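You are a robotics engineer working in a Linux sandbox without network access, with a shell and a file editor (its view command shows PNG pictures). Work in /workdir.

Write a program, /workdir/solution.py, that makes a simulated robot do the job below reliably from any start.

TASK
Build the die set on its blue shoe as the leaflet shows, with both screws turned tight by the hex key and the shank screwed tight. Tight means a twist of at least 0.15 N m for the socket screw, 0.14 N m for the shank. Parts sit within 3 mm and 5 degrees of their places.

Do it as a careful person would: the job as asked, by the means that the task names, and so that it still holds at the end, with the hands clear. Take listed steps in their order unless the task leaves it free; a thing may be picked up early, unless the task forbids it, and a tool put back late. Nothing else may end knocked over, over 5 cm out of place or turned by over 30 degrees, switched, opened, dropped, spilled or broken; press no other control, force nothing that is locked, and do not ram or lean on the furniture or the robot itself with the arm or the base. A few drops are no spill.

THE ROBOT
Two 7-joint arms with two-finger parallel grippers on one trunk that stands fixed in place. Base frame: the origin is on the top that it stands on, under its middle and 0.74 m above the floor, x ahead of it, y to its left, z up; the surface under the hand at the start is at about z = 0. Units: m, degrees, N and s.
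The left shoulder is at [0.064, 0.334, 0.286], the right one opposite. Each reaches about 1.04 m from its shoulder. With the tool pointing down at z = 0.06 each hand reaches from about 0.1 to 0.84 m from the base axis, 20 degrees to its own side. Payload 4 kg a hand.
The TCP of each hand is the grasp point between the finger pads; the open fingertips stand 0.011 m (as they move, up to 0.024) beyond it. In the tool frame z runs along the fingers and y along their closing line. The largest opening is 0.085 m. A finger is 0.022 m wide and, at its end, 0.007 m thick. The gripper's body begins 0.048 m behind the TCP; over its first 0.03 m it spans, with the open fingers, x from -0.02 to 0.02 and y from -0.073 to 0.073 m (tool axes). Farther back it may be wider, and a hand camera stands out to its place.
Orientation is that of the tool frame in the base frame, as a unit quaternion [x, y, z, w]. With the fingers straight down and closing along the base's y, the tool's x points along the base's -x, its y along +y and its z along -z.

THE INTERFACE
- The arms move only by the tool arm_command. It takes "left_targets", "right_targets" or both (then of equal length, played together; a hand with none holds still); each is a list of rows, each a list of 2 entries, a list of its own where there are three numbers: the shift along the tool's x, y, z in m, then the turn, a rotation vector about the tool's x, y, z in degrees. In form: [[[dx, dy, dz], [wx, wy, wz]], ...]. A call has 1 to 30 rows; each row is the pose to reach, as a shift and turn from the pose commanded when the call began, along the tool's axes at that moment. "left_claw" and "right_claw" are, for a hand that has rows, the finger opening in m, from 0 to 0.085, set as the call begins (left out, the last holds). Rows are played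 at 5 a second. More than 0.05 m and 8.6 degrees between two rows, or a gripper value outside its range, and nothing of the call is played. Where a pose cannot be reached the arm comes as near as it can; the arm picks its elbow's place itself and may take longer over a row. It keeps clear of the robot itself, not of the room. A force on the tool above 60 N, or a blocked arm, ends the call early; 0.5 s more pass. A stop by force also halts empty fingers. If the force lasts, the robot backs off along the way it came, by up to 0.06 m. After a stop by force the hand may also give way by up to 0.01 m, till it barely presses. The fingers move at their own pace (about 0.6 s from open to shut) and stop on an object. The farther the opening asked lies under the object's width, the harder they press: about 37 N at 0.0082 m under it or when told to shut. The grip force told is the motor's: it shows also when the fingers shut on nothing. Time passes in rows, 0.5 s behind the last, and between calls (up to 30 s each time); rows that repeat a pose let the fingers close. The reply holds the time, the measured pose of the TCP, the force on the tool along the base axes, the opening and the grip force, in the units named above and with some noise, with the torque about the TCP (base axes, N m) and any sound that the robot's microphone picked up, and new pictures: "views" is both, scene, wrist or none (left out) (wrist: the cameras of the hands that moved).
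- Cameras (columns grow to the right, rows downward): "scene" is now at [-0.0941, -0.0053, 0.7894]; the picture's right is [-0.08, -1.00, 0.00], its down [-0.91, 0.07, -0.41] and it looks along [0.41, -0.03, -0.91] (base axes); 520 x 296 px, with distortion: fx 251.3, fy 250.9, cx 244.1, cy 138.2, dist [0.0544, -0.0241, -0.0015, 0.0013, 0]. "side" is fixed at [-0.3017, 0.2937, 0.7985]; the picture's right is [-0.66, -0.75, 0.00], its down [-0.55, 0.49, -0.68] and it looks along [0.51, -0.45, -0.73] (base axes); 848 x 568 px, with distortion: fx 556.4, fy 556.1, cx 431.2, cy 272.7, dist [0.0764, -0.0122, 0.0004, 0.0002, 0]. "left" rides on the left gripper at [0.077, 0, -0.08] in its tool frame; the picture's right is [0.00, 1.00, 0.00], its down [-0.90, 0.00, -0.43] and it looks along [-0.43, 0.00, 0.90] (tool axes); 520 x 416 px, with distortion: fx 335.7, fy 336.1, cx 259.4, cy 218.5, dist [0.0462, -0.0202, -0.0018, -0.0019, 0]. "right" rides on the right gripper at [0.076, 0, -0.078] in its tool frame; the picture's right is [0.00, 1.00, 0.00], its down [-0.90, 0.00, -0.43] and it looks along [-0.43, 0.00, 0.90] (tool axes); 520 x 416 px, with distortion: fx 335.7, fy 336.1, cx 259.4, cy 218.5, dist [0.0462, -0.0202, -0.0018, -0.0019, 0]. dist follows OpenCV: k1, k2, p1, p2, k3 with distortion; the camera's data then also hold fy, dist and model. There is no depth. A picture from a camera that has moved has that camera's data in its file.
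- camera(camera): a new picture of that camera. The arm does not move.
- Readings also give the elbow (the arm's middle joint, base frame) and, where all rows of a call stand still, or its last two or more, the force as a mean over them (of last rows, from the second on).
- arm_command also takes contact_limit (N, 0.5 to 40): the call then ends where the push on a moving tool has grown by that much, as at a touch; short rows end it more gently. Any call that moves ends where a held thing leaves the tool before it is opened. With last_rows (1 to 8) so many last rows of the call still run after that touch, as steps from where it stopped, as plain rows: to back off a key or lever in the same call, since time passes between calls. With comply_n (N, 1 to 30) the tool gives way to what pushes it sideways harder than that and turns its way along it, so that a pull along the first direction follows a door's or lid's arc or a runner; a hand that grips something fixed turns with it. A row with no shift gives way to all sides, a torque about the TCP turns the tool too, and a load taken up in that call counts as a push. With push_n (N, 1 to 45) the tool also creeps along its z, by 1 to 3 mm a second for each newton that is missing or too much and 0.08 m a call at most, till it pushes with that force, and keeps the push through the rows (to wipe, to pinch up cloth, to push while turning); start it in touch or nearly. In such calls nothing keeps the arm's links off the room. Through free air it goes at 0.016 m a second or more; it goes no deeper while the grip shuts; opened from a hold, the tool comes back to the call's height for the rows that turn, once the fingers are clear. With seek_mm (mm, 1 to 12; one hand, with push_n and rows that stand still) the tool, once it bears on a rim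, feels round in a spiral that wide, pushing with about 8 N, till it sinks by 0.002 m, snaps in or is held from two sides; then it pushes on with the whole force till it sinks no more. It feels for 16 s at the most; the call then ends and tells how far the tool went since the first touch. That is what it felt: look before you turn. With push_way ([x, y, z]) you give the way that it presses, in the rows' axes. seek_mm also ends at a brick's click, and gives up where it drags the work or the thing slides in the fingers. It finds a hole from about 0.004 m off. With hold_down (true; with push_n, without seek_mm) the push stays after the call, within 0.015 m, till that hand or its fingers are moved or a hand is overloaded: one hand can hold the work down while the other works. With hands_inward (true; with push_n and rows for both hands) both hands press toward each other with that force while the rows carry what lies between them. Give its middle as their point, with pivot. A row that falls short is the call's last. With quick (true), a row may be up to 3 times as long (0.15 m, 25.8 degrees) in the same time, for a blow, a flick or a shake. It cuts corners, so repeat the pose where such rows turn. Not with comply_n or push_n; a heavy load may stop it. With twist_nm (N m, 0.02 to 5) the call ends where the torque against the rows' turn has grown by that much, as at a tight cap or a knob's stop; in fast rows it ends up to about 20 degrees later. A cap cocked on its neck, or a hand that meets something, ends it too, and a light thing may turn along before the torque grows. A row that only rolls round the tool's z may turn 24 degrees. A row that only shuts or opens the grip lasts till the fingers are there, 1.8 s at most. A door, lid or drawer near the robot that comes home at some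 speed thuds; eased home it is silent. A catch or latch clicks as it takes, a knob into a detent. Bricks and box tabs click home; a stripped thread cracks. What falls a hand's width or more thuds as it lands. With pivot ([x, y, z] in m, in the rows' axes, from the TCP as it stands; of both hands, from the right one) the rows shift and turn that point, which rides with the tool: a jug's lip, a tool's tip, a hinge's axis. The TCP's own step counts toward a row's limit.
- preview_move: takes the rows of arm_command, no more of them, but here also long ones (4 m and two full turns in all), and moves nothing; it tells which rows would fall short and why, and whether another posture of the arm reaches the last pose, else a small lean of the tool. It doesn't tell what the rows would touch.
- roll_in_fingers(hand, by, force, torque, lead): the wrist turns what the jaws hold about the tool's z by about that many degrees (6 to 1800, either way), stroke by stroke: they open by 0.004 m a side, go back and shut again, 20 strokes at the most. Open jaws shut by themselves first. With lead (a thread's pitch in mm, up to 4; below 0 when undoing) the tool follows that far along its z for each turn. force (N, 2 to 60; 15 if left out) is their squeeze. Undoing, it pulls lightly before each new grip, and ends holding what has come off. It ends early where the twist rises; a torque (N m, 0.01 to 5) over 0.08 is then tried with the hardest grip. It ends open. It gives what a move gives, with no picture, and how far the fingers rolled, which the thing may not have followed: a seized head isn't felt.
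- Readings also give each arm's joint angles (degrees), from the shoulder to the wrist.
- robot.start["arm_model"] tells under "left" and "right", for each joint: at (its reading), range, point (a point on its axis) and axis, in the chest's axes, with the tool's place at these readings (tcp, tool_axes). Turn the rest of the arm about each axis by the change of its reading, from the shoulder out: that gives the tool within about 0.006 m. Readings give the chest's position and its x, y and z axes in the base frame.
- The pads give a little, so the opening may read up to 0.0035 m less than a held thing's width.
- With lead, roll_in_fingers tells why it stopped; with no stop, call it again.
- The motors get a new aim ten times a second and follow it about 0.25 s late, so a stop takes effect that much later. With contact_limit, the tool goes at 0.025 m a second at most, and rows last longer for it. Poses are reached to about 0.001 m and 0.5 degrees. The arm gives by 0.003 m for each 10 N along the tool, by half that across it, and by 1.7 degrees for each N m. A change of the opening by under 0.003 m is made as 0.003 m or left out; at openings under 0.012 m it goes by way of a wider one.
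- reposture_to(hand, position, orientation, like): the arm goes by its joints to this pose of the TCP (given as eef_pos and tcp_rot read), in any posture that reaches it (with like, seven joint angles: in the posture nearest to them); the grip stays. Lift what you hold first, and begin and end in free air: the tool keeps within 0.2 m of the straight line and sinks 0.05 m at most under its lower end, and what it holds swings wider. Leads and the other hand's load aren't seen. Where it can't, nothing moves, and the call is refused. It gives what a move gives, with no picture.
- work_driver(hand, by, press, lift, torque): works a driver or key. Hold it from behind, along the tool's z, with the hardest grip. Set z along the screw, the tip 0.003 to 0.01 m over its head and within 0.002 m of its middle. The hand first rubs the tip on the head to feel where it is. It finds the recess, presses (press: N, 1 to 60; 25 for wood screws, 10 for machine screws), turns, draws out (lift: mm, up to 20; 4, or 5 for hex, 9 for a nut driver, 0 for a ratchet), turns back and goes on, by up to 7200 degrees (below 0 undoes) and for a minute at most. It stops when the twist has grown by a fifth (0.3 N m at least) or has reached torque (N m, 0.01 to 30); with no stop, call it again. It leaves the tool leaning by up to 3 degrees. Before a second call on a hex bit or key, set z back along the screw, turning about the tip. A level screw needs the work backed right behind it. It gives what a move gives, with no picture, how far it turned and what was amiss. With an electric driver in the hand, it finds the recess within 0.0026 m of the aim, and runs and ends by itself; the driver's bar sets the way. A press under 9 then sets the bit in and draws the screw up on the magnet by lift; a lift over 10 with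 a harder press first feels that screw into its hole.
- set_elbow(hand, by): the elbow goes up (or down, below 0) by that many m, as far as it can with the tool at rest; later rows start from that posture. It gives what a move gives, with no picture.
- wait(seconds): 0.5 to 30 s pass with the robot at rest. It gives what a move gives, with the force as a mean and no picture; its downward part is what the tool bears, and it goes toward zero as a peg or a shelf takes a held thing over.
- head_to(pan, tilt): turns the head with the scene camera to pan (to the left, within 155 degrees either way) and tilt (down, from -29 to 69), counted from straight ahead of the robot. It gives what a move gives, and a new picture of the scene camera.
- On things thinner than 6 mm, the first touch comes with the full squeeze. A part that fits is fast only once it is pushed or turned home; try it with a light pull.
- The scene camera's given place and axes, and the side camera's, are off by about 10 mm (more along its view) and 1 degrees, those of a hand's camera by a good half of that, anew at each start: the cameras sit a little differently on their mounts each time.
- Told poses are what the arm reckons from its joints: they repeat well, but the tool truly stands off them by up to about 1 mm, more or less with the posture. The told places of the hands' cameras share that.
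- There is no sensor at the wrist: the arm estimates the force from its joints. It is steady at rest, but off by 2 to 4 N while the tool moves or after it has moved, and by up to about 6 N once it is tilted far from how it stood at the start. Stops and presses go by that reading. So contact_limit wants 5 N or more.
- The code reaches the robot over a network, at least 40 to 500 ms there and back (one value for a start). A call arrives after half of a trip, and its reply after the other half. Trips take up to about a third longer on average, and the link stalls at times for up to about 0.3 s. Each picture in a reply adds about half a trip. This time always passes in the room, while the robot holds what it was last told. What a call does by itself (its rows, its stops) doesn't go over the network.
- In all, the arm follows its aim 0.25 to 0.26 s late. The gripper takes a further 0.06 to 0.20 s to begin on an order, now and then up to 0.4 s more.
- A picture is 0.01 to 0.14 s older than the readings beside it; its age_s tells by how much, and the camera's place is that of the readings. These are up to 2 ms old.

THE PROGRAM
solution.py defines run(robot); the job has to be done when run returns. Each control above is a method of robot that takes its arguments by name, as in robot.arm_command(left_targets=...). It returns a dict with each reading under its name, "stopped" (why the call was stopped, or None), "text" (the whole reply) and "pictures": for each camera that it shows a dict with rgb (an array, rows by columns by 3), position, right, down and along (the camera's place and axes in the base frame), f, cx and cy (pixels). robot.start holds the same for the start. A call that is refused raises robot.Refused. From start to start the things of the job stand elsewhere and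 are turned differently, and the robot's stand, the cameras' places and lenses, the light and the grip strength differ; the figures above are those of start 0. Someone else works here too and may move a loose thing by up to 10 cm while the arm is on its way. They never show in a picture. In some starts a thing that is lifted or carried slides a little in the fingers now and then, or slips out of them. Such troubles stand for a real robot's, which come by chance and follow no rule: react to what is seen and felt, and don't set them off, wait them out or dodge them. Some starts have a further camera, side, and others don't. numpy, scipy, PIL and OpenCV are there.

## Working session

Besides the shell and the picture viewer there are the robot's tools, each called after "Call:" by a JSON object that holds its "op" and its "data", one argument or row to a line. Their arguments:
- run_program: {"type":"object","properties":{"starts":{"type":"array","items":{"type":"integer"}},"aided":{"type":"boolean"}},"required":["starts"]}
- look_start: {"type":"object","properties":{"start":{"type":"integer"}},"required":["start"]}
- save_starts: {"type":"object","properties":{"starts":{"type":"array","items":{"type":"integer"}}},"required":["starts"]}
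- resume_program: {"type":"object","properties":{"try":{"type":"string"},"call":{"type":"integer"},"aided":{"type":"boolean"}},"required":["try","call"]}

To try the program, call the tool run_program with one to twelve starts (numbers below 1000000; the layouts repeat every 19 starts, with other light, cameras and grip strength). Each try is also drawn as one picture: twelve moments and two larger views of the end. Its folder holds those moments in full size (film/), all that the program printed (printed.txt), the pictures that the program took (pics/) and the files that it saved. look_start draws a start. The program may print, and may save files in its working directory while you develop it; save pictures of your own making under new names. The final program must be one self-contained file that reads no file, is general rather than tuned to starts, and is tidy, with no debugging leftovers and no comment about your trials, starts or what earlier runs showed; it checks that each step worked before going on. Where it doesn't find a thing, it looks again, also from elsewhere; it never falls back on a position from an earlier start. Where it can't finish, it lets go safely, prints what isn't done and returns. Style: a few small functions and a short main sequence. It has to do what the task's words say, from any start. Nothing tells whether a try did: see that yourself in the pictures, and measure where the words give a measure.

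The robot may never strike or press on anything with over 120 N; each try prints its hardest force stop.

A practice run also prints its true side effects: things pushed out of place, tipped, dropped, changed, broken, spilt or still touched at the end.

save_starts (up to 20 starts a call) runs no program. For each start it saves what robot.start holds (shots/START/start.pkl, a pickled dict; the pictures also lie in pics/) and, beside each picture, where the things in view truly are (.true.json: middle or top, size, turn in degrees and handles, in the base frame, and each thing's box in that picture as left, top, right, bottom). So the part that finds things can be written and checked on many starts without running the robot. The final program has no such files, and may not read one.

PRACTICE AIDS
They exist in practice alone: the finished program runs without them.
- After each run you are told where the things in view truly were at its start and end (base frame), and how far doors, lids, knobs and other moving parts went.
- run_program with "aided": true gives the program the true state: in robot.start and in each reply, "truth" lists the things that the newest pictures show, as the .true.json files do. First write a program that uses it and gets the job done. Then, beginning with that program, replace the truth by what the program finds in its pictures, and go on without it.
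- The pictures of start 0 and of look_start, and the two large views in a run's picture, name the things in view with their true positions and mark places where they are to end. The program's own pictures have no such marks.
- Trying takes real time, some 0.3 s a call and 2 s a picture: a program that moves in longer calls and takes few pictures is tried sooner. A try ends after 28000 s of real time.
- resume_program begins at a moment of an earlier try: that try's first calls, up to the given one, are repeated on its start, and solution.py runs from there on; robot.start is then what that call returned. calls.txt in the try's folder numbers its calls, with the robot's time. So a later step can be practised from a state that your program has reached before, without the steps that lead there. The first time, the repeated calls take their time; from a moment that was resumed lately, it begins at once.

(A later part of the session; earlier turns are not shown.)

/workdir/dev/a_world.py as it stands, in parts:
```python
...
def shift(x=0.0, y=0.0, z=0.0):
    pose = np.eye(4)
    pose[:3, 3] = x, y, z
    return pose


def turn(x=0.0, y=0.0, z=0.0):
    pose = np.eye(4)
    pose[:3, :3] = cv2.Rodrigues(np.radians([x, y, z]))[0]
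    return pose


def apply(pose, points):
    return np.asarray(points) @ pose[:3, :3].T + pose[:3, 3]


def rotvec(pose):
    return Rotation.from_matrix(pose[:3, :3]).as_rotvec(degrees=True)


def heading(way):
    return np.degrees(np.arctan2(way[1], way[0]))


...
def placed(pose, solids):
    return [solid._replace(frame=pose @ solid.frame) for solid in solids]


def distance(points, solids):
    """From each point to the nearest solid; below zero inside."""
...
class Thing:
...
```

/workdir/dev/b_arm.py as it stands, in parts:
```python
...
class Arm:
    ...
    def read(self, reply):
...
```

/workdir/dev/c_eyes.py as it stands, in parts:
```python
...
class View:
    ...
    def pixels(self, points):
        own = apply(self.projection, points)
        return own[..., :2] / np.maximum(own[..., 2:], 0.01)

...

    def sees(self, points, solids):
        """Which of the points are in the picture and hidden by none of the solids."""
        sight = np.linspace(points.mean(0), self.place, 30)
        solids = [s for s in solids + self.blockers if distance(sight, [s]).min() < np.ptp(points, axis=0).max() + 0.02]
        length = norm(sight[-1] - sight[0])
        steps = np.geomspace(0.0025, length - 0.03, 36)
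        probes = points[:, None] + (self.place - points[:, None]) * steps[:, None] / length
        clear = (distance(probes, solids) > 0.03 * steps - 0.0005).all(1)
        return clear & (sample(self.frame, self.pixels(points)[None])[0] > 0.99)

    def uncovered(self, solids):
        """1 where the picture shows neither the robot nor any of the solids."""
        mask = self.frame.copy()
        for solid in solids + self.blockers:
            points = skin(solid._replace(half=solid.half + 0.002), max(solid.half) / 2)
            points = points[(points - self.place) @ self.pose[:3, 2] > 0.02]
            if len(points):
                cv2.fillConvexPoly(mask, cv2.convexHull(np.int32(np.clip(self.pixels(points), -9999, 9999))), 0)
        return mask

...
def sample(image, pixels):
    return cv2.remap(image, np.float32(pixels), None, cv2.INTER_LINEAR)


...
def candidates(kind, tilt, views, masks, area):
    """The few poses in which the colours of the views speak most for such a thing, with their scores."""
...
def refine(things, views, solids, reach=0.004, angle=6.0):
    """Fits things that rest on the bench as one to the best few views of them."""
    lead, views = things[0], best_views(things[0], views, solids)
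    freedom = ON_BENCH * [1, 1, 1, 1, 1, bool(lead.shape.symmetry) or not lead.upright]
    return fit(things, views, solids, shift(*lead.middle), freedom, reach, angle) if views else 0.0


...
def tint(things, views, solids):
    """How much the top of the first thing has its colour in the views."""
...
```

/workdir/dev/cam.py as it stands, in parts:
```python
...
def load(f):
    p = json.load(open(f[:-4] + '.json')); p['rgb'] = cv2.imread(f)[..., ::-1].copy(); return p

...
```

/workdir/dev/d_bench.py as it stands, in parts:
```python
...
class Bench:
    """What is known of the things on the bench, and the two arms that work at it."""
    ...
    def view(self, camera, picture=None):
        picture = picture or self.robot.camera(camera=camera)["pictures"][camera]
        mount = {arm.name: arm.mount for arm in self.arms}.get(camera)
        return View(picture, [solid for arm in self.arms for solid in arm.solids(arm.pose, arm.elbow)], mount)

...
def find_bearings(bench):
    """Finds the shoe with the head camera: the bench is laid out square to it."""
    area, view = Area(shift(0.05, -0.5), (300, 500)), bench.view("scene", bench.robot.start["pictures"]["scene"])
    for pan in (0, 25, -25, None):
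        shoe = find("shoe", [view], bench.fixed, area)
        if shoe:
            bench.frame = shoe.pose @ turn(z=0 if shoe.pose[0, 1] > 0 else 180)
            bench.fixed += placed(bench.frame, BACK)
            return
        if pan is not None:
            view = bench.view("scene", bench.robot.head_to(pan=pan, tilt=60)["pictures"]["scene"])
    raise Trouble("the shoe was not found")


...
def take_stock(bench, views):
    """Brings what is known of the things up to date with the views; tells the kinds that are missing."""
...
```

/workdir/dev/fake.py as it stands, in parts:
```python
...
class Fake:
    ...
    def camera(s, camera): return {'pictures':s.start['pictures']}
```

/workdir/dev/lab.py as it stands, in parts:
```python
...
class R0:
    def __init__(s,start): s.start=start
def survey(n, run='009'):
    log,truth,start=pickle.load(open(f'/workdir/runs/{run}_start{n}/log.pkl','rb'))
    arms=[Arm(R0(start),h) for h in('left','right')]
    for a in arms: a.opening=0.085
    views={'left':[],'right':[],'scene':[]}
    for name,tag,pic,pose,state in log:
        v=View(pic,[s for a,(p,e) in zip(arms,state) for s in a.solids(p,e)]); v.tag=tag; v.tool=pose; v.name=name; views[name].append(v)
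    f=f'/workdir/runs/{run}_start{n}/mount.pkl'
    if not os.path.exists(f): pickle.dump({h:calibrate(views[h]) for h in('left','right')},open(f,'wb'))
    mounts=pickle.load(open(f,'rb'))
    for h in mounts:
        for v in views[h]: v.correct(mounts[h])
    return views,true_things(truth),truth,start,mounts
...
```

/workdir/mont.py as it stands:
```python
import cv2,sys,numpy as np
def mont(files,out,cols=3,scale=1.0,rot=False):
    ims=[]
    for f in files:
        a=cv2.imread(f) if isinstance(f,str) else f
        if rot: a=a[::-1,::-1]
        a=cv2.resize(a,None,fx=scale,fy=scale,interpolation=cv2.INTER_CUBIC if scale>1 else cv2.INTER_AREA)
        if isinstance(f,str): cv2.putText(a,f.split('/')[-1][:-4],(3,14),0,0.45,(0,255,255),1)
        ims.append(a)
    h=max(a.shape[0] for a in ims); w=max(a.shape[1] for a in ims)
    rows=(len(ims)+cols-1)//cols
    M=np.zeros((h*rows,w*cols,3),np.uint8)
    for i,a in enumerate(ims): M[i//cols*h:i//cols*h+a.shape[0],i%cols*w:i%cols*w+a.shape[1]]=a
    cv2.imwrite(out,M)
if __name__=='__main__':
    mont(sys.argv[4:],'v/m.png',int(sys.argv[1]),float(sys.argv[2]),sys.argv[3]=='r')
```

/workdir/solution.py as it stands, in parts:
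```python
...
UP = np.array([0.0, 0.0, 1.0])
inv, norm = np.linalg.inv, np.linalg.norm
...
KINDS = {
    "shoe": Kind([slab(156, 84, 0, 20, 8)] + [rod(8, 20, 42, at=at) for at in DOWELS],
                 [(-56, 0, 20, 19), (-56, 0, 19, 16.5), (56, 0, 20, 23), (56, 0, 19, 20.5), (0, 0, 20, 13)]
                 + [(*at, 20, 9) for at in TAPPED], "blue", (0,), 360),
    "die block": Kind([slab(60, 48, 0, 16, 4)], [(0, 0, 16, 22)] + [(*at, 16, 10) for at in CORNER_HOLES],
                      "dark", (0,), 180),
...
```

```bash
cd /workdir && sed -i 's/^def survey(n, run/def survey_data(n, run/' dev/lab.py && python3 - <<'EOF'
import re
s=open('/workdir/dev/d_bench.py').read()
s=s.replace('shoe = find("shoe", [view], bench.fixed, area)','shoe = find("shoe", [view], [], area)')
open('/workdir/dev/d_bench.py','w').write(s)
EOF
cat dev/e6.py; cat > t15.py <<'EOF'
exec(open('dev/lab.py').read())
_find=find
def find(kind, views, solids, area):
    masks = [view.uncovered(solids) for view in views]
    found = [(score * (e:=refine([thing], views, solids)), score, e, thing) for tilt in KINDS[kind].rests
             for score, thing in candidates(kind, tilt, views, masks, area)]
    found.sort(key=lambda f:-f[0])
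    if not found: return None
    sc,c,e,thing=found[0]
    tr=[t for t in TRUE if t.kind==kind]
    d=min([norm((t.middle-thing.middle)) for t in tr]+[9])*1000
    other=[f for f in found if min([norm((t.middle-f[3].middle)[:2]) for t in tr]+[9])>0.02]
    same=[f for f in found[1:] if norm((f[3].middle-thing.middle)[:2])<0.03]
    if kind!='shoe' or True: OUT.append('%s %.2f(%.2f,%.2f,t%.2f) d%.1f f%.2f s%.2f'%(kind[:7],sc,c,e,tint([thing],views,solids),d,other[0][0] if other else 0,same[0][0] if same else 0)+(' !!!' if d>3 else ''))
    return thing if sc>0.055 else None
for n in map(int,sys.argv[1:]):
    views,TRUE,truth,start,mounts=survey_data(n)
    OUT=[]
    b=Bench(R0(start)); t0=time.time(); find_bearings(b)
    lf=[t for t in truth if t['name']=='leaflet']
    v=views['scene'][-1]
    guesses = [Thing("leaflet", b.frame @ shift(x, 0.29)) for x in (-0.12, -0.06, 0, 0.06, 0.12)]
    b.leaflet = max(guesses, key=lambda guess: refine([guess], [v], [], 0.05, 10))
    vs=views['left']+views['right']
    lt=shift(*lf[0]['centre'][:2])@turn(z=lf[0]['yaw'])@shift(0,-0.03)
    e1=inv(lt)@b.leaflet.pose
    refine([b.leaflet], vs, [], 0.03, 4); e2=inv(lt)@b.leaflet.pose
    b.fixed=b.fixed+b.leaflet.solids
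    miss=take_stock(b,vs)
    print(n,'leaflet',e1[:2,3]*1000,round(heading(e1[:,0]),1),e2[:2,3]*1000,round(heading(e2[:,0]),1),'missing',miss,'%.0fs'%(time.time()-t0)); print('   '+'; '.join(OUT),flush=True)
EOF
(python3 t15.py 19 20 21 22 23 24 > /tmp/a.txt 2>&1 &  python3 t15.py 25 26 27 28 29 30 > /tmp/b.txt 2>&1; wait); cat /tmp/a.txt /tmp/b.txt
```

```text
import pickle, time
np.set_printoptions(precision=3, suppress=True, linewidth=200)
def P(*a): print(*a, file=open('log.txt', 'a'))
HEAD_POST = [rod(110, 0, 70), slab(170, 76, 60, 105, 10, at=(-20, 0)),
             link(np.array([0.03, 0, 0.1]), np.array([-0.09, 0, 0.8]), 0.028)]
def viewpoints(arm, target, away):
    found = []
    for yaw in range(0, 360, 20):
        for pitch in (20, 8, -4, -16):
            pose = downward((0, 0, 0), yaw, pitch)
            sight = (pose @ turn(y=-19))[:3, 2]
            pose = shift(*target - sight * away - apply(pose, [0.077, 0, -0.08])) @ pose
            if arm.slack(pose) > 4:
                spin = arm.polar(pose)[5]
                found.append(((20 - pitch) * 2.5 + abs(spin - arm.polar(arm.pose)[5]) * 0.3 + abs(spin) * 0.2, pose))
    return [pose for _, pose in sorted(found, key=lambda f: f[0])]
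def run(robot):
    L, R = arms = [Arm(robot, n) for n in ('left', 'right')]
    T = {t['name']: t for t in robot.start['truth']}
    c = T['thin pillar']['centre']; yaw = T['thin pillar']['yaw']
    S = shift(c[0], c[1], 0) @ turn(z=yaw) @ shift(-0.159, 0.03, 0)
    fixed = HEAD_POST + placed(S, [slab(3000, 100, 0, 2000, at=(0, 520)), slab(3000, 200, 725, 1000, at=(0, 380)),
                                   slab(640, 200, 0, 130, at=(0, 300)), slab(640, 200, 0, 265, at=(0, 385)), slab(1000, 440, 0, 125, at=(0, -40))])
    pts = outline(OPEN)
    for A in sorted(arms, key=lambda a: -abs(a.pose[1, 3])):
        B = L if A is R else R
        m = robot.start['arm_model'][A.name]
        A.move(shift(z=0.32 - A.pose[2, 3]) @ A.pose @ turn(z=0.6 * m['at'][6] * m['axis'][6][2]))
        e0 = A.elbow; A.raise_elbow(); P('elbow', e0, A.elbow, A.posture(A.pose)[1])
        for b in (70, 45, 20, 0, -10, -20):
            A.home = A.unpolar(b * A.side, 0.38, 0.32)
            way = A.route(A.pose, A.home, pts, fixed)
            if way and A.can_follow(way): break
        A.follow(way); A.raise_elbow(); P(A.name, b, A.elbow, A.posture(A.pose))
    log = [('scene', 'scene', robot.camera(camera='scene')['pictures']['scene'], None, [(a.pose, a.elbow) for a in arms])]; truth = list(robot.start['truth'])
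    for A, B in ((L, R), (R, L)):
        obst = fixed + B.solids(B.pose, B.elbow)
        rings = [(0.32, 0.27, 0), (0.36, 0.26, -20)]
        for bearing in (40, 5, -30, -60, -85):
            rings.reverse()
            for reach, height, tilt in rings:
                p = A.unpolar(bearing * A.side, reach, height, 0, tilt)
                way = A.route(A.pose, p, pts, obst)
                if way and A.can_follow(way):
                    A.follow(way); P(A.name, bearing, reach, A.elbow - A.posture(A.pose)[1]); A.raise_elbow()
                    r = robot.camera(camera=A.name); truth += r.get('truth', [])
                    log.append((A.name, 'survey', r['pictures'][A.name], A.pose, [(a.pose, a.elbow) for a in arms]))
                else: P('none', A.name, bearing, reach)
        y0 = heading(S[:3, 3] - A.shoulder)
        for spin, z, pitch in ((95 * A.side, 0.17, -12), (0, 0.18, 0), (-95 * A.side, 0.16, 0)):
            p = downward((S[0, 3], S[1, 3], z), y0 + spin, pitch)
            way = A.route(A.pose, p, pts, obst)
            if not way: P('no spin', spin); continue
            A.follow(way); log.append((A.name, 'spin', robot.camera(camera=A.name)['pictures'][A.name], A.pose, [(a.pose, a.elbow) for a in arms]))
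        A.follow(A.route(A.pose, A.home, pts, obst)); P(A.elbow - A.posture(A.pose)[1])
        pickle.dump((log, truth, robot.start), open('log.pkl', 'wb'))
19 leaflet [-0.381 -2.31 ] 0.6 [-1.274  2.05 ] -0.5 missing ['hex key', 'stripper plate', 'thick pillar', 'thin pillar', 'screw'] 22s
   shoe 0.18(0.55,0.33,t0.91) d12.3 f0.04 s0.17 !!!; shoe 0.22(0.69,0.32,t0.80) d0.1 f0.03 s0.21; hex key 0.02(0.29,0.07,t0.26) d561.4 f0.02 s0.00 !!!; spring 0.18(0.67,0.26,t0.99) d0.3 f0.00 s0.08; spring 0.16(0.67,0.24,t0.97) d0.4 f0.00 s0.05; strippe 0.00(0.71,0.00,t0.00) d2.2 f0.00 s0.00; top pla 0.12(0.48,0.25,t0.61) d0.5 f0.00 s0.11; die blo 0.19(0.69,0.28,t0.94) d0.4 f0.03 s0.00; thick p 0.05(0.53,0.08,t0.81) d199.5 f0.05 s0.00 !!!; thin pi 0.05(0.41,0.11,t0.00) d456.1 f0.05 s0.00 !!!; shank 0.11(0.67,0.17,t0.50) d0.4 f0.02 s0.08; screw 0.08(0.45,0.17,t0.05) d0.7 f0.04 s0.07; screw 0.04(0.29,0.13,t0.41) d261.6 f0.04 s0.04 !!!; punch 0.17(0.74,0.23,t0.67) d0.8 f0.07 s0.00; bush 0.16(0.86,0.19,t0.95) d1.1 f0.10 s0.09
20 leaflet [-20.109  24.863] 4.4 [-1.288  1.654] -0.3 missing [] 23s
   shoe 0.15(0.51,0.30,t0.83) d19.9 f0.05 s0.15 !!!; shoe 0.22(0.65,0.34,t0.80) d0.3 f0.02 s0.21; hex key 0.21(0.79,0.27,t0.93) d0.4 f0.00 s0.00; spring 0.20(0.68,0.29,t0.99) d0.6 f0.00 s0.05; spring 0.19(0.62,0.31,t1.00) d0.7 f0.00 s0.07; strippe 0.11(0.39,0.28,t0.46) d0.3 f0.00 s0.00; top pla 0.11(0.48,0.22,t0.60) d1.5 f0.00 s0.09; die blo 0.23(0.77,0.30,t0.85) d0.4 f0.05 s0.00; thick p 0.11(0.71,0.16,t0.98) d0.4 f0.08 s0.00; thin pi 0.14(0.79,0.18,t0.81) d0.2 f0.06 s0.00; shank 0.20(0.76,0.27,t0.90) d1.3 f0.07 s0.12; screw 0.12(0.41,0.30,t0.31) d1.1 f0.03 s0.08; screw 0.08(0.38,0.21,t0.15) d0.6 f0.03 s0.06; punch 0.14(0.84,0.16,t0.87) d0.5 f0.03 s0.00; bush 0.22(0.87,0.25,t0.87) d0.6 f0.00 s0.10
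21 leaflet [14.396  6.33 ] -1.5 [-0.367  1.036] 0.1 missing [] 24s
   shoe 0.15(0.58,0.26,t0.83) d8.1 f0.03 s0.15 !!!; shoe 0.26(0.69,0.37,t0.82) d1.2 f0.00 s0.24; hex key 0.25(0.86,0.29,t0.95) d1.5 f0.00 s0.00; spring 0.22(0.72,0.31,t0.95) d2.0 f0.00 s0.08; spring 0.21(0.67,0.32,t0.99) d1.9 f0.00 s0.05; strippe 0.25(0.69,0.37,t0.58) d1.6 f0.00 s0.00; top pla 0.13(0.45,0.29,t0.64) d2.6 f0.00 s0.11; die blo 0.23(0.64,0.36,t0.89) d2.3 f0.04 s0.00; thick p 0.17(0.80,0.21,t0.67) d1.3 f0.10 s0.00; thin pi 0.20(0.71,0.28,t0.66) d1.7 f0.03 s0.00; shank 0.25(0.74,0.33,t0.98) d2.0 f0.06 s0.15; screw 0.16(0.49,0.32,t0.25) d1.3 f0.06 s0.11; screw 0.15(0.41,0.36,t0.08) d1.1 f0.06 s0.11; punch 0.22(0.82,0.27,t0.84) d1.1 f0.03 s0.03; bush 0.25(0.84,0.30,t0.84) d1.7 f0.03 s0.12
22 leaflet [-14.816  12.112] 0.6 [-44.631   1.943] -0.4 missing ['screw'] 24s
   shoe 0.15(0.53,0.28,t0.80) d4.3 f0.03 s0.15 !!!; shoe 0.27(0.66,0.40,t0.81) d0.8 f0.02 s0.24; hex key 0.24(0.88,0.27,t0.97) d1.0 f0.00 s0.00; spring 0.23(0.68,0.34,t0.96) d1.4 f0.00 s0.09; spring 0.20(0.64,0.31,t0.96) d1.1 f0.00 s0.08; strippe 0.18(0.48,0.37,t0.53) d0.9 f0.00 s0.00; top pla 0.19(0.61,0.32,t0.68) d1.3 f0.06 s0.16; die blo 0.29(0.76,0.39,t0.90) d1.3 f0.05 s0.00; thick p 0.18(0.80,0.22,t0.71) d1.4 f0.10 s0.00; thin pi 0.22(0.73,0.31,t0.57) d0.1 f0.09 s0.00; shank 0.23(0.81,0.28,t0.75) d1.1 f0.09 s0.16; screw 0.07(0.35,0.20,t0.48) d269.3 f0.07 s0.07 !!!; screw 0.00(0.53,0.00,t0.00) d2.2 f0.00 s0.00; punch 0.22(0.81,0.27,t0.71) d0.5 f0.10 s0.00; bush 0.32(0.84,0.38,t0.75) d1.2 f0.07 s0.19
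23 leaflet [5.802 0.145] 0.1 [0.293 0.234] 0.2 missing [] 26s
   shoe 0.16(0.55,0.29,t0.90) d9.1 f0.05 s0.16 !!!; shoe 0.22(0.62,0.35,t0.75) d0.6 f0.00 s0.20; hex key 0.24(0.87,0.28,t0.95) d1.3 f0.00 s0.00; spring 0.20(0.69,0.29,t0.99) d0.5 f0.03 s0.09; spring 0.20(0.67,0.30,t0.98) d0.8 f0.00 s0.07; strippe 0.14(0.41,0.35,t0.41) d1.3 f0.00 s0.00; top pla 0.17(0.55,0.31,t0.61) d0.8 f0.00 s0.14; die blo 0.26(0.77,0.33,t0.85) d1.0 f0.06 s0.00; thick p 0.15(0.74,0.21,t0.67) d0.6 f0.06 s0.00; thin pi 0.14(0.62,0.23,t0.67) d1.0 f0.07 s0.00; shank 0.20(0.79,0.26,t0.76) d1.5 f0.10 s0.12; screw 0.13(0.45,0.29,t0.22) d1.1 f0.05 s0.11; screw 0.11(0.46,0.25,t0.28) d0.4 f0.05 s0.10; punch 0.11(0.78,0.14,t0.81) d1.0 f0.07 s0.07; bush 0.24(0.83,0.30,t0.75) d0.7 f0.06 s0.10
24 leaflet [13.348 35.547] -1.0 [43.848  2.191] -0.2 missing [] 30s
   shoe 0.15(0.51,0.29,t0.76) d26.8 f0.15 s0.15 !!!; shoe 0.25(0.64,0.39,t0.75) d0.8 f0.03 s0.23; hex key 0.26(0.87,0.30,t0.95) d0.4 f0.00 s0.00; spring 0.21(0.71,0.30,t0.97) d1.0 f0.00 s0.08; spring 0.20(0.66,0.30,t0.97) d0.4 f0.00 s0.06; strippe 0.23(0.63,0.36,t0.78) d0.8 f0.00 s0.00; top pla 0.18(0.59,0.30,t0.64) d0.4 f0.00 s0.16; die blo 0.26(0.75,0.34,t0.84) d0.2 f0.05 s0.00; thick p 0.17(0.69,0.25,t0.59) d0.7 f0.10 s0.00; thin pi 0.19(0.60,0.31,t0.54) d0.6 f0.05 s0.00; shank 0.28(0.79,0.36,t0.98) d0.4 f0.04 s0.15; screw 0.15(0.40,0.36,t0.21) d0.7 f0.06 s0.09; screw 0.13(0.39,0.32,t0.20) d0.4 f0.06 s0.09; punch 0.20(0.71,0.28,t0.52) d0.7 f0.08 s0.00; bush 0.26(0.82,0.32,t0.72) d1.4 f0.09 s0.11
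25 leaflet [ 0.61  29.733] -0.1 [0.433 0.9  ] 0.2 missing ['hex key'] 22s
   shoe 0.15(0.51,0.29,t0.59) d9.5 f0.00 s0.15 !!!; shoe 0.19(0.59,0.32,t0.70) d1.2 f0.02 s0.17; hex key 0.05(0.47,0.11,t0.83) d4.2 f0.02 s0.00 !!!; spring 0.17(0.69,0.24,t0.93) d0.9 f0.03 s0.05; spring 0.16(0.62,0.26,t0.98) d1.0 f0.03 s0.07; strippe 0.10(0.36,0.29,t0.35) d1.4 f0.00 s0.00; top pla 0.13(0.53,0.24,t0.56) d1.4 f0.00 s0.11; die blo 0.19(0.76,0.25,t0.87) d0.8 f0.08 s0.00; thick p 0.13(0.66,0.19,t0.56) d1.0 f0.08 s0.00; thin pi 0.11(0.61,0.18,t0.21) d27.4 f0.11 s0.00 !!!; shank 0.16(0.71,0.23,t0.89) d1.2 f0.08 s0.15; screw 0.10(0.48,0.21,t0.30) d0.5 f0.03 s0.07; screw 0.07(0.28,0.26,t0.03) d0.8 f0.03 s0.06; punch 0.06(0.34,0.19,t0.00) d153.2 f0.06 s0.04 !!!; bush 0.17(0.82,0.21,t0.75) d1.4 f0.10 s0.08
26 leaflet [-10.971  -8.626] 1.1 [-36.426   0.953] -0.0 missing [] 27s
   shoe 0.19(0.63,0.30,t0.90) d19.0 f0.05 s0.19 !!!; shoe 0.26(0.69,0.38,t0.80) d0.8 f0.03 s0.24; hex key 0.23(0.81,0.29,t0.94) d1.8 f0.00 s0.00; spring 0.20(0.68,0.30,t0.99) d1.3 f0.03 s0.08; spring 0.18(0.69,0.27,t0.99) d0.7 f0.00 s0.06; strippe 0.20(0.66,0.30,t0.79) d0.8 f0.00 s0.00; top pla 0.12(0.47,0.26,t0.58) d0.3 f0.05 s0.10; die blo 0.23(0.78,0.30,t0.89) d0.2 f0.06 s0.00; thick p 0.21(0.85,0.25,t0.84) d1.8 f0.09 s0.00; thin pi 0.22(0.75,0.29,t0.63) d1.8 f0.06 s0.00; shank 0.17(0.78,0.22,t0.66) d1.1 f0.13 s0.12; screw 0.15(0.47,0.31,t0.14) d2.4 f0.05 s0.10; screw 0.11(0.42,0.26,t0.13) d1.3 f0.05 s0.08; punch 0.15(0.80,0.18,t0.79) d1.1 f0.09 s0.00; bush 0.25(0.84,0.29,t0.79) d0.5 f0.19 s0.10
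27 leaflet [21.831 28.577] 0.4 [0.853 1.046] -0.4 missing ['spring', 'stripper plate', 'top plate', 'die block', 'screw', 'punch', 'bush'] 19s
   shoe 0.17(0.57,0.29,t0.92) d25.6 f0.17 s0.16 !!!; shoe 0.30(0.75,0.40,t0.87) d0.7 f0.04 s0.27; hex key 0.15(0.71,0.21,t0.95) d3.2 f0.00 s0.00 !!!; spring 0.12(0.32,0.37,t0.96) d1.2 f0.00 s0.05; strippe 0.00(0.44,0.00,t0.00) d7.9 f0.00 s0.00 !!!; top pla 0.00(0.33,0.00,t0.00) d5.9 f0.00 s0.00 !!!; die blo 0.00(0.35,0.00,t0.00) d7.6 f0.00 s0.00 !!!; thick p 0.12(0.67,0.18,t0.55) d82.7 f0.12 s0.00 !!!; thin pi 0.07(0.66,0.11,t0.71) d35.5 f0.07 s0.00 !!!; shank 0.14(0.55,0.25,t0.84) d292.6 f0.14 s0.00 !!!; screw 0.19(0.55,0.35,t0.27) d1.9 f0.05 s0.00; screw 0.05(0.30,0.16,t0.55) d236.0 f0.05 s0.04 !!!; punch 0.04(0.53,0.08,t0.00) d23.1 f0.04 s0.00 !!!; bush 0.00(0.57,0.00,t0.00) d567.0 f0.00 s0.00 !!!
28 leaflet [-12.232  43.68 ] 0.8 [-17.487  26.093] -0.2 missing [] 34s
   shoe 0.15(0.52,0.29,t0.93) d25.7 f0.15 s0.15 !!!; shoe 0.26(0.68,0.39,t0.82) d0.9 f0.04 s0.24; hex key 0.24(0.88,0.27,t0.96) d1.0 f0.04 s0.00; spring 0.23(0.69,0.33,t0.96) d0.7 f0.03 s0.06; spring 0.22(0.69,0.31,t0.98) d0.5 f0.03 s0.07; strippe 0.21(0.59,0.36,t0.86) d0.7 f0.00 s0.00; top pla 0.16(0.50,0.32,t0.66) d0.5 f0.03 s0.13; die blo 0.26(0.70,0.37,t0.90) d1.6 f0.07 s0.00; thick p 0.22(0.79,0.27,t0.70) d0.4 f0.15 s0.00; thin pi 0.24(0.71,0.34,t0.63) d0.3 f0.10 s0.00; shank 0.24(0.69,0.35,t0.89) d0.4 f0.07 s0.17; screw 0.17(0.60,0.28,t0.43) d0.8 f0.07 s0.13; screw 0.16(0.51,0.31,t0.22) d0.4 f0.07 s0.12; punch 0.23(0.84,0.28,t0.78) d1.7 f0.10 s0.00; bush 0.32(0.86,0.37,t0.78) d0.3 f0.08 s0.13
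29 leaflet [-4.199  8.346] 1.0 [1.091 2.085] -0.1 missing [] 21s
   shoe 0.20(0.61,0.32,t0.89) d10.8 f0.06 s0.19 !!!; shoe 0.26(0.71,0.36,t0.81) d0.8 f0.02 s0.24; hex key 0.25(0.89,0.28,t0.97) d1.2 f0.00 s0.00; spring 0.24(0.65,0.36,t0.99) d0.5 f0.02 s0.10; spring 0.19(0.72,0.26,t0.95) d0.6 f0.02 s0.08; strippe 0.14(0.39,0.36,t0.37) d0.9 f0.00 s0.00; top pla 0.15(0.52,0.28,t0.59) d0.4 f0.00 s0.13; die blo 0.26(0.68,0.38,t0.84) d1.6 f0.06 s0.00; thick p 0.19(0.78,0.25,t0.68) d1.3 f0.08 s0.00; thin pi 0.19(0.72,0.26,t0.63) d0.4 f0.03 s0.00; shank 0.19(0.71,0.27,t0.97) d1.5 f0.03 s0.14; screw 0.16(0.47,0.34,t0.18) d1.4 f0.05 s0.11; screw 0.13(0.38,0.33,t0.17) d1.6 f0.05 s0.09; punch 0.18(0.86,0.21,t0.82) d0.9 f0.04 s0.00; bush 0.20(0.82,0.24,t0.79) d1.8 f0.00 s0.12
30 leaflet [-5.046 20.514] 1.2 [-0.201  1.74 ] 0.6 missing ['thin pillar'] 22s
   shoe 0.15(0.54,0.28,t0.91) d9.7 f0.04 s0.14 !!!; shoe 0.26(0.62,0.41,t0.76) d0.5 f0.03 s0.24; hex key 0.27(0.86,0.31,t0.95) d0.7 f0.01 s0.00; spring 0.21(0.66,0.32,t0.97) d0.4 f0.00 s0.07; spring 0.09(0.26,0.32,t0.97) d0.2 f0.00 s0.00; strippe 0.17(0.44,0.38,t0.50) d0.8 f0.00 s0.00; top pla 0.19(0.57,0.33,t0.67) d0.9 f0.00 s0.17; die blo 0.33(0.81,0.41,t0.85) d0.6 f0.04 s0.00; thick p 0.15(0.56,0.27,t0.37) d0.5 f0.03 s0.00; thin pi 0.03(0.26,0.13,t0.27) d212.5 f0.03 s0.03 !!!; shank 0.26(0.75,0.35,t0.93) d0.5 f0.05 s0.15; screw 0.20(0.57,0.35,t0.20) d1.0 f0.00 s0.14; screw 0.19(0.50,0.37,t0.27) d0.5 f0.00 s0.12; punch 0.22(0.74,0.30,t0.58) d0.8 f0.04 s0.00; bush 0.20(0.56,0.37,t0.58) d0.5 f0.13 s0.11
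```

```bash
cd /workdir && cat > t16.py <<'EOF'
exec(open('dev/lab.py').read())
n=int(sys.argv[1])
views,TRUE,truth,start,mounts=survey_data(n)
b=Bench(R0(start)); find_bearings(b)
ims=[]
for v in views['left']+views['right']:
    m=v.uncovered(b.fixed)
    im=np.uint8(v.rgb[...,::-1]*(0.5+0.5*m[...,None]))
    for t in TRUE:
        c=v.pixels(t.middle); cv2.circle(im,(int(c[0]),int(c[1])),3,(0,255,0),-1)
    cv2.putText(im,v.name+v.tag,(3,20),0,0.7,(0,255,255),2)
    ims.append(im)
mont(ims,'v/m.png',6,0.55)
print(len(ims), mounts)
EOF
python3 t16.py 27; cat runs/009_start27/log.txt | head -50
```

```text
24 {'left': array([ 0.002,  0.002, -0.005, -0.39 ,  0.542,  0.122]), 'right': array([-0.007, -0.005, -0.011,  0.1  ,  0.102,  0.284])}
elbow [0.124 0.289 0.7  ] [0.124 0.289 0.7  ] [0.101 0.343 0.705]
left 70 [0.137 0.384 0.696] ((np.float64(9.93770250096721), np.float64(92.93215077910794), np.float64(-0.06734113335643295), np.float64(77.03623252376877), np.float64(-0.06744515890570835)), array([0.085, 0.398, 0.701]))
elbow [ 0.153 -0.18   0.668] [ 0.153 -0.18   0.668] [ 0.173 -0.197  0.669]
right 70 [ 0.146 -0.383  0.695] ((np.float64(10.032651638063292), np.float64(92.94940883468328), np.float64(0.0), np.float64(77.01793952725342), np.float64(-0.039113169377460434)), array([ 0.085, -0.399,  0.7  ]))
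left 40 0.36 [ 0.025 -0.028 -0.002]
left 40 0.32 [ 0.008 -0.009 -0.001]
left 5 0.32 [ 0.001 -0.003 -0.   ]
left 5 0.36 [ 0.001 -0.014 -0.001]
left -30 0.36 [0.001 0.002 0.   ]
left -30 0.32 [ 0.001  0.004 -0.001]
left -60 0.32 [ 0.011  0.007 -0.   ]
left -60 0.36 [ 0.02   0.012 -0.001]
left -85 0.36 [ 0.033  0.001 -0.001]
none left -85 0.32
[ 0.039 -0.012 -0.002]
right 40 0.36 [ 0.03   0.033 -0.003]
right 40 0.32 [ 0.01   0.012 -0.   ]
right 5 0.32 [0.001 0.005 0.   ]
right 5 0.36 [ 0.003  0.023 -0.001]
right -30 0.36 [-0.002  0.003 -0.   ]
right -30 0.32 [ 0.001 -0.002 -0.001]
right -60 0.32 [ 0.01  -0.005 -0.   ]
right -60 0.36 [ 0.011 -0.007 -0.001]
right -85 0.36 [ 0.028 -0.002 -0.001]
none right -85 0.32
[ 0.028  0.009 -0.002]
```

View /workdir/v/m.png

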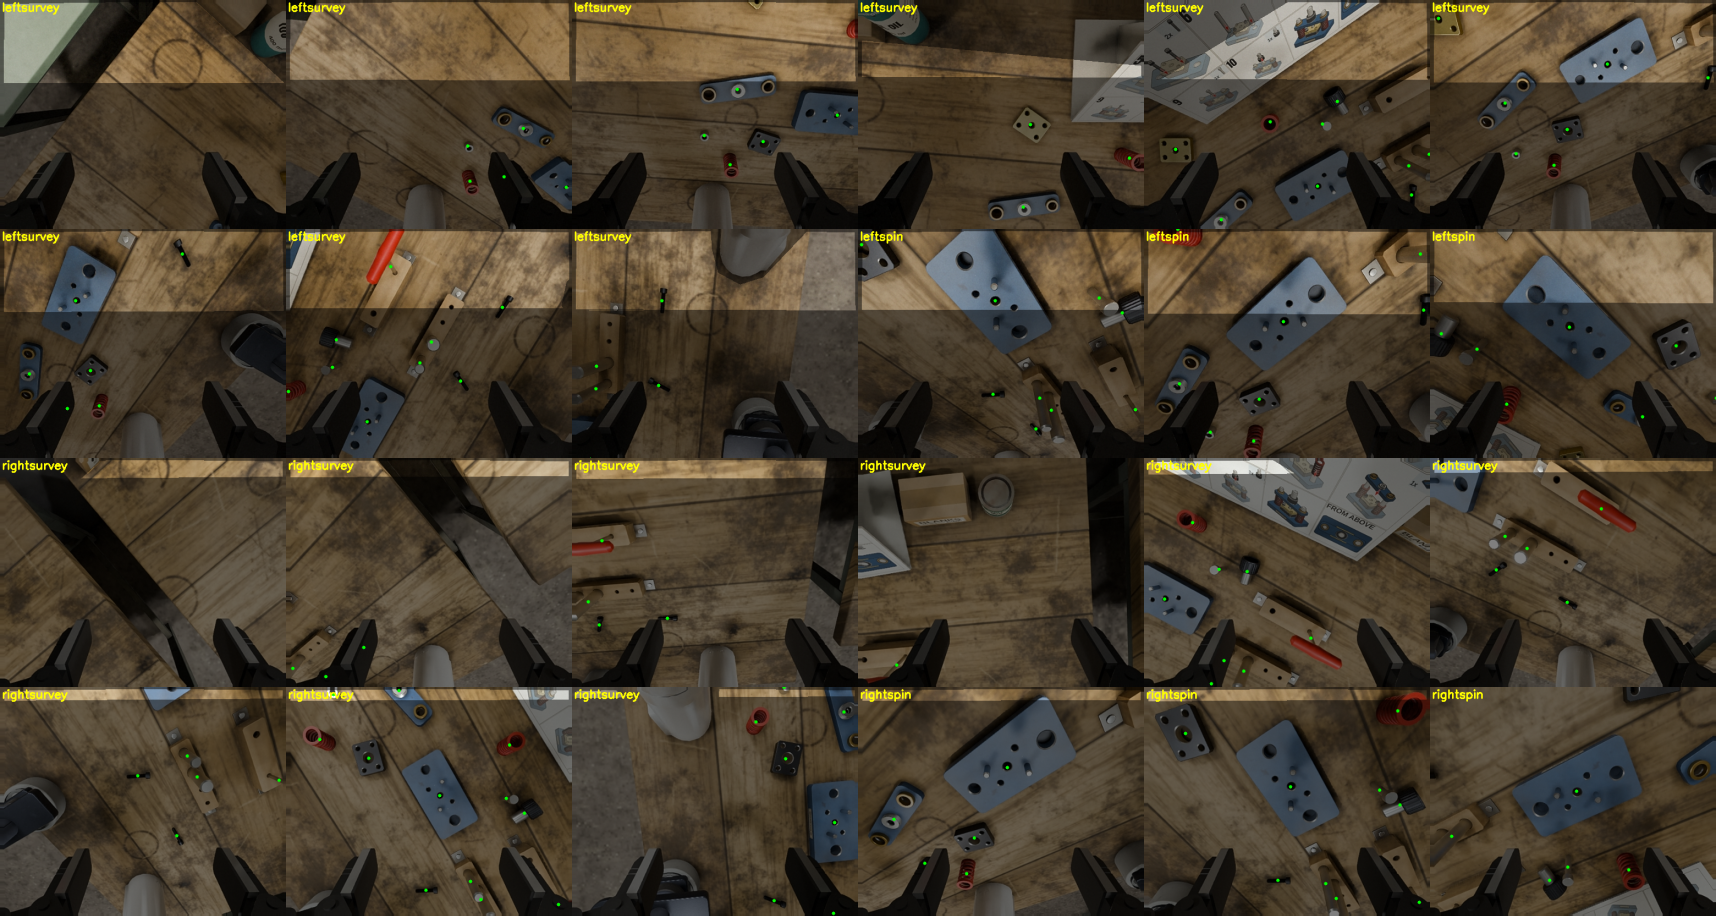

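```bash
cd /workdir && python3 - <<'EOF'
s=open('/workdir/dev/c_eyes.py').read()
s=s.replace('''    def sees(self, points, solids):
        """Which of the points are in the picture and hidden by none of the solids."""
        sight = np.linspace(points.mean(0), self.place, 30)
        solids = [s for s in solids + self.blockers if distance(sight, [s]).min() < np.ptp(points, axis=0).max() + 0.02]
''','''    def in_the_way(self, solids):
        """The solids and the robot, less what carries the camera."""
        return [solid for solid in solids + self.blockers if distance(self.place, [solid]) > 0.022]

    def sees(self, points, solids):
        """Which of the points are in the picture and hidden by none of the solids."""
        sight, size = np.linspace(points.mean(0), self.place, 30), np.ptp(points, axis=0).max()
        solids = [solid for solid in self.in_the_way(solids) if distance(sight, [solid]).min() < size + 0.02]
''')
s=s.replace("        for solid in solids + self.blockers:\n            points = skin","        for solid in self.in_the_way(solids):\n            points = skin")
open('/workdir/dev/c_eyes.py','w').write(s)
EOF
sed -i "s/    if kind!='shoe' or True: OUT.append/    if kind!='shoe' and (d>2.5 or sc<0.11 or (other and other[0][0]>0.6*sc)): OUT.append/" t15.py
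(python3 t15.py 19 20 21 22 23 24 > /tmp/a.txt 2>&1 &  python3 t15.py 25 26 27 28 29 30 > /tmp/b.txt 2>&1; wait); cat /tmp/a.txt /tmp/b.txt
```

```text
19 leaflet [-0.381 -2.31 ] 0.6 [-0.767  2.012] -0.7 missing [] 29s
   screw 0.09(0.42,0.22,t0.05) d1.2 f0.05 s0.08
20 leaflet [-20.109  24.863] 4.4 [-1.288  1.654] -0.3 missing [] 25s
   thick p 0.13(0.71,0.18,t0.98) d0.7 f0.08 s0.00; screw 0.07(0.37,0.20,t0.16) d0.8 f0.03 s0.05
21 leaflet [14.396  6.33 ] -1.5 [-0.358  0.791] 0.1 missing [] 34s
   
22 leaflet [-14.816  12.112] 0.6 [-39.125   2.397] -0.5 missing [] 31s
   punch 0.25(0.82,0.31,t0.71) d0.4 f0.17 s0.00
23 leaflet [5.802 0.145] 0.1 [ 0.284 -0.248] 0.1 missing [] 31s
   punch 0.12(0.78,0.16,t0.76) d1.7 f0.08 s0.08
24 leaflet [13.348 35.547] -1.0 [43.848  2.191] -0.2 missing [] 32s
   screw 0.11(0.39,0.28,t0.16) d0.4 f0.06 s0.09
25 leaflet [ 0.61  29.733] -0.1 [0.402 1.389] 0.0 missing [] 31s
   screw 0.09(0.32,0.29,t0.11) d1.1 f0.03 s0.08
26 leaflet [-10.971  -8.626] 1.1 [-33.721   0.577] 0.0 missing [] 32s
   shank 0.17(0.78,0.22,t0.66) d1.1 f0.11 s0.12; screw 0.10(0.42,0.24,t0.12) d1.0 f0.05 s0.08; punch 0.15(0.80,0.18,t0.79) d1.1 f0.09 s0.00
27 leaflet [21.831 28.577] 0.4 [0.077 0.842] -0.5 missing [] 35s
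   thin pi 0.16(0.68,0.24,t0.78) d0.6 f0.11 s0.00
28 leaflet [-12.232  43.68 ] 0.8 [-17.487  26.093] -0.2 missing [] 37s
   thick p 0.23(0.79,0.30,t0.70) d0.4 f0.14 s0.00
29 leaflet [-4.199  8.346] 1.0 [0.846 2.077] -0.1 missing [] 24s
   
30 leaflet [-5.046 20.514] 1.2 [-1.466  1.587] 0.4 missing ['thin pillar'] 27s
   thick p 0.06(0.39,0.14,t0.48) d40.6 f0.06 s0.00 !!!; thin pi 0.04(0.26,0.16,t0.65) d292.7 f0.04 s0.04 !!!
```

```bash
cd /workdir && python3 t16.py 30
```

```text
24 {'left': array([ 0.   ,  0.001,  0.   , -0.277,  0.007, -0.391]), 'right': array([-0.   ,  0.002, -0.008,  0.933, -0.414, -0.145])}
```

View /workdir/v/m.png

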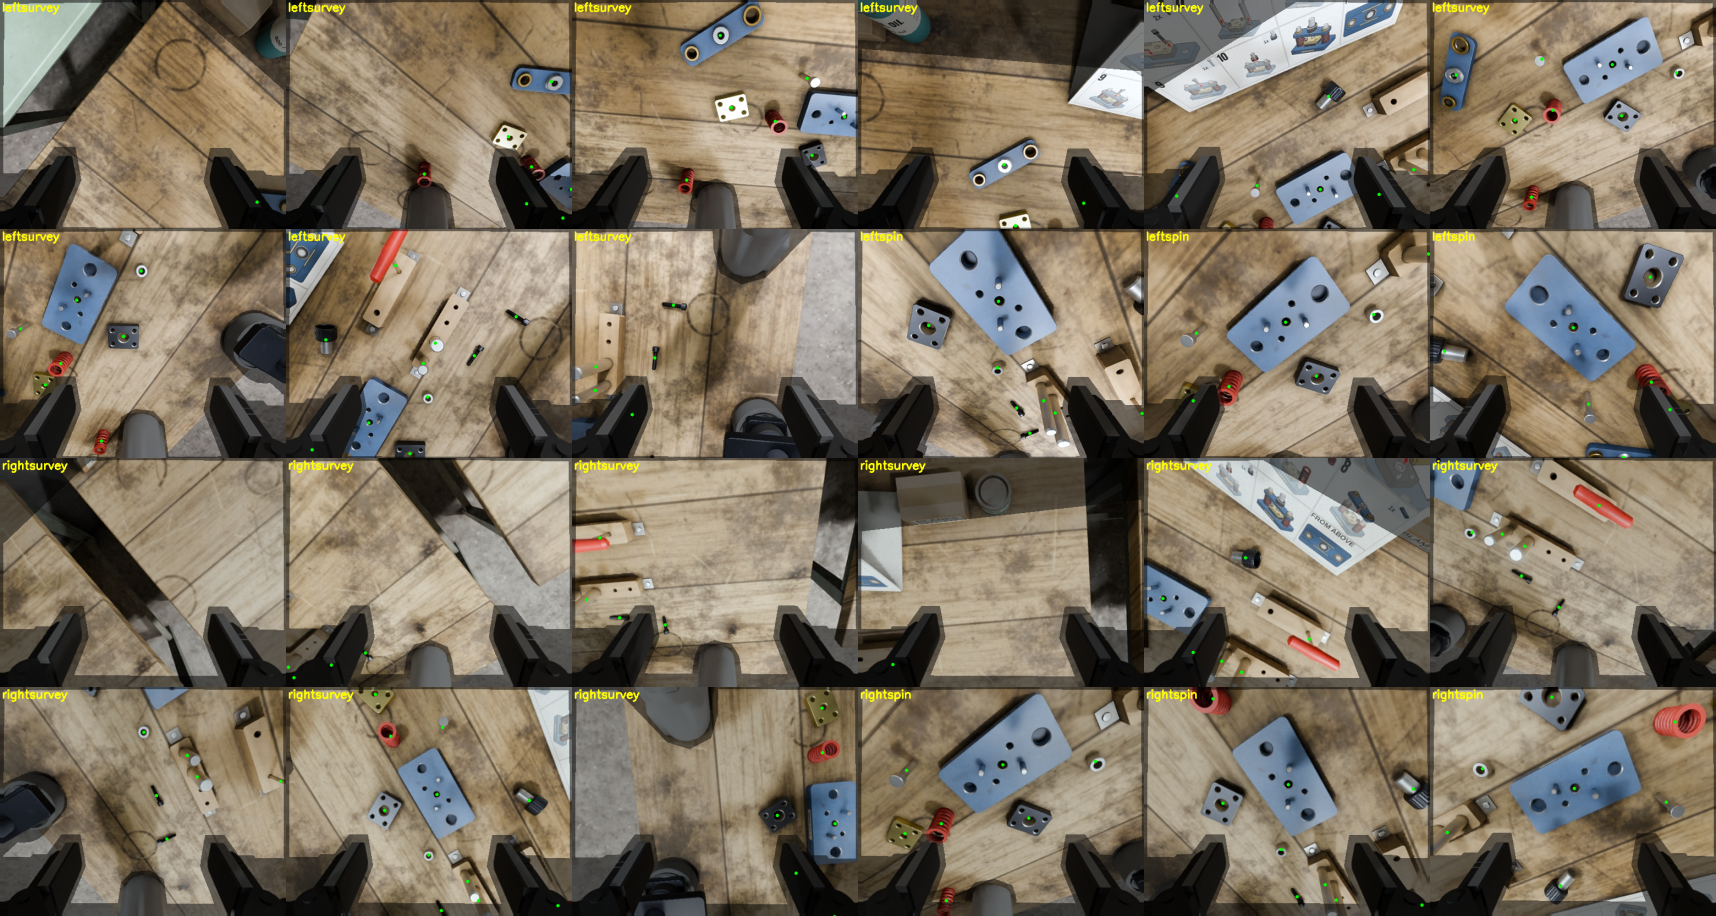

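```bash
cd /workdir && cat > t17.py <<'EOF'
exec(open('dev/lab.py').read())
n=int(sys.argv[1]); kind=sys.argv[2]
views,TRUE,truth,start,mounts=survey_data(n)
b=Bench(R0(start)); find_bearings(b)
t=[t for t in TRUE if t.kind==kind][0]
top=apply(t.pose,UP*t.height)
ims=[]
for v in views['left']+views['right']:
    if v.sees(top[None]+[[0,0,0],[0,0,0.001]],b.fixed).all():
        c=v.pixels(top)
        im=cv2.getRectSubPix(v.rgb[...,::-1].copy(),(101,101),tuple(map(float,c)))
        g=cv2.getRectSubPix(np.uint8(v.colours[t.shape.colour]*255),(101,101),tuple(map(float,c)))
        ims+= [im, cv2.cvtColor(g,cv2.COLOR_GRAY2BGR)]
mont(ims,'v/m.png',8,2)
area = Area(b.frame @ shift(-0.56, -0.34), (520, 295))
vs=views['left']+views['right']
masks=[v.uncovered(b.fixed) for v in vs]
for sc,th in candidates(kind,0,vs,masks,area): print(sc, (th.middle-t.middle)*1000)
EOF
python3 t17.py 30 "thin pillar"
```

```text
0.56370735 [284.322 321.988   0.   ]
0.5103372 [-223.608  313.348    0.   ]
0.4927916 [-233.189  675.227    0.   ]
0.48250654 [-202.88   469.817    0.   ]
```

View /workdir/v/m.png

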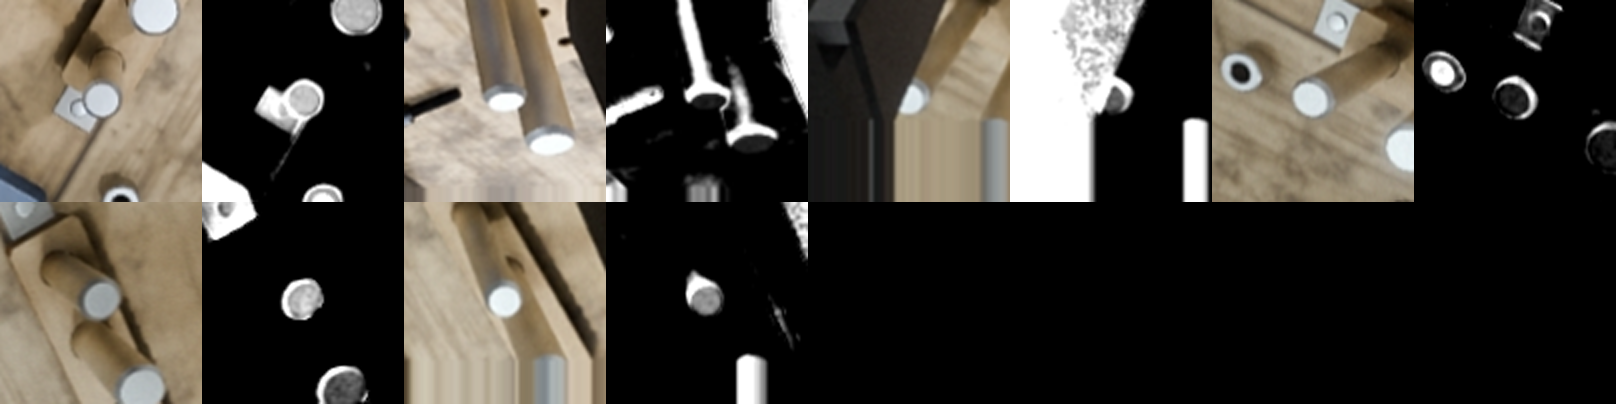

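```bash
cd /workdir && cat > t18.py <<'EOF'
exec(open('dev/lab.py').read())
def tones_of(rgb):
    r, g, b = cv2.split(np.log(cv2.GaussianBlur(np.float32(rgb), (0, 0), 0.7) + 12))
    tones = np.dstack([r - g, b - g, (r + g + b) / 3])
    wood = tones[(abs(tones[..., 0] - 0.22) < 0.17) & (abs(tones[..., 1] + 0.35) < 0.25) & (tones[..., 2] > 4.3)]
    med=np.median(np.float32([*wood[::23], (0.17, -0.29, 4.9)]), axis=0)
    return tones-med, med
rows=[]
rng=np.random.default_rng(0)
for n in range(19,31):
    views,TRUE,truth,start,mounts=survey_data(n)
    b=Bench(R0(start)); find_bearings(b)
    sol=[s for t in TRUE for s in t.solids]
    for t in TRUE:
        if t.kind in RACKS: sol+=placed(shift(*t.pose[:2,3])@turn(*rotvec(b.frame)),RACKS[t.kind])
    for v in views['left']+views['right']:
        T,med=tones_of(v.rgb)
        m=v.uncovered(b.fixed+[s._replace(half=s.half+0.006) for s in sol])
        g=apply(b.frame,np.c_[rng.uniform(-0.38,0.38,1500),rng.uniform(-0.2,0.15,1500),np.zeros(1500)]); g[:,2]=0
        px=v.pixels(g); ok=sample(m,px[None])[0]>0.99
        for x in sample(T,px[None])[0][ok]: rows.append([n,0,*x,*med])
        for t in TRUE:
            k={'thin pillar':1,'thick pillar':1,'punch':2,'bush':3,'die block':4,'stripper plate':5}.get(t.kind)
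            if not k or not t.upright: continue
            a=np.linspace(0,6.28,12); r={1:0.004,2:0.004,3:0.0073,4:0.016,5:0.014}[k]
            p=apply(t.pose,np.c_[r*np.cos(a),r*np.sin(a),np.full(12,t.height)])
            ok=v.sees(p,b.fixed+[s for u in TRUE if u is not t for s in u.solids])
            for x in sample(T,v.pixels(p)[None])[0][ok]: rows.append([n,k,*x,*med])
np.save('/tmp/tones.npy',np.array(rows))
EOF
python3 t18.py; cat > t19.py <<'EOF'
import numpy as np, cv2
R=np.load('/tmp/tones.npy')
im=np.full((900,1600,3),255,np.uint8)
col={0:(170,170,170),1:(0,0,255),2:(0,160,0),3:(255,0,0),4:(0,0,0),5:(0,200,220)}
for panel,(fx,fy) in enumerate([(lambda r:r[4]/4+0.6,lambda r:r[3]+0.35),(lambda r:r[2]*1.6+0.6,lambda r:r[3]+0.35)]):
    for k in (0,5,4,3,2,1):
        for r in R[R[:,1]==k]:
            cv2.circle(im,(int(panel*800+fx(r)*800),int(900-fy(r)*900)),1,col[k],-1)
    for y in (-0.2,-0.1,0,0.1,0.2,0.3,0.4): cv2.putText(im,str(y),(panel*800,int(900-(y+0.35)*900)),0,0.5,(0,0,0))
for x in (-2,-1,-0.5,0,0.5,1): cv2.putText(im,str(x),(int((x/4+0.6)*800),890),0,0.5,(0,0,0))
for x in (-0.3,-0.2,-0.1,0,0.1): cv2.putText(im,str(x),(int(800+(x*1.6+0.6)*800),890),0,0.5,(0,0,0))
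cv2.imwrite('v/m.png',im)
for n in range(19,31): print(n, R[R[:,0]==n][:,5:].mean(0).round(2))
EOF
python3 t19.py
```

```text
19 [ 0.16 -0.26  4.84]
20 [ 0.19 -0.32  4.97]
21 [ 0.16 -0.29  4.9 ]
22 [ 0.21 -0.3   4.85]
23 [ 0.15 -0.26  4.94]
24 [ 0.17 -0.3   4.93]
25 [ 0.23 -0.32  4.96]
26 [ 0.17 -0.3   4.91]
27 [ 0.18 -0.31  4.81]
28 [ 0.16 -0.31  4.81]
29 [ 0.19 -0.31  4.9 ]
30 [ 0.12 -0.19  4.99]
```

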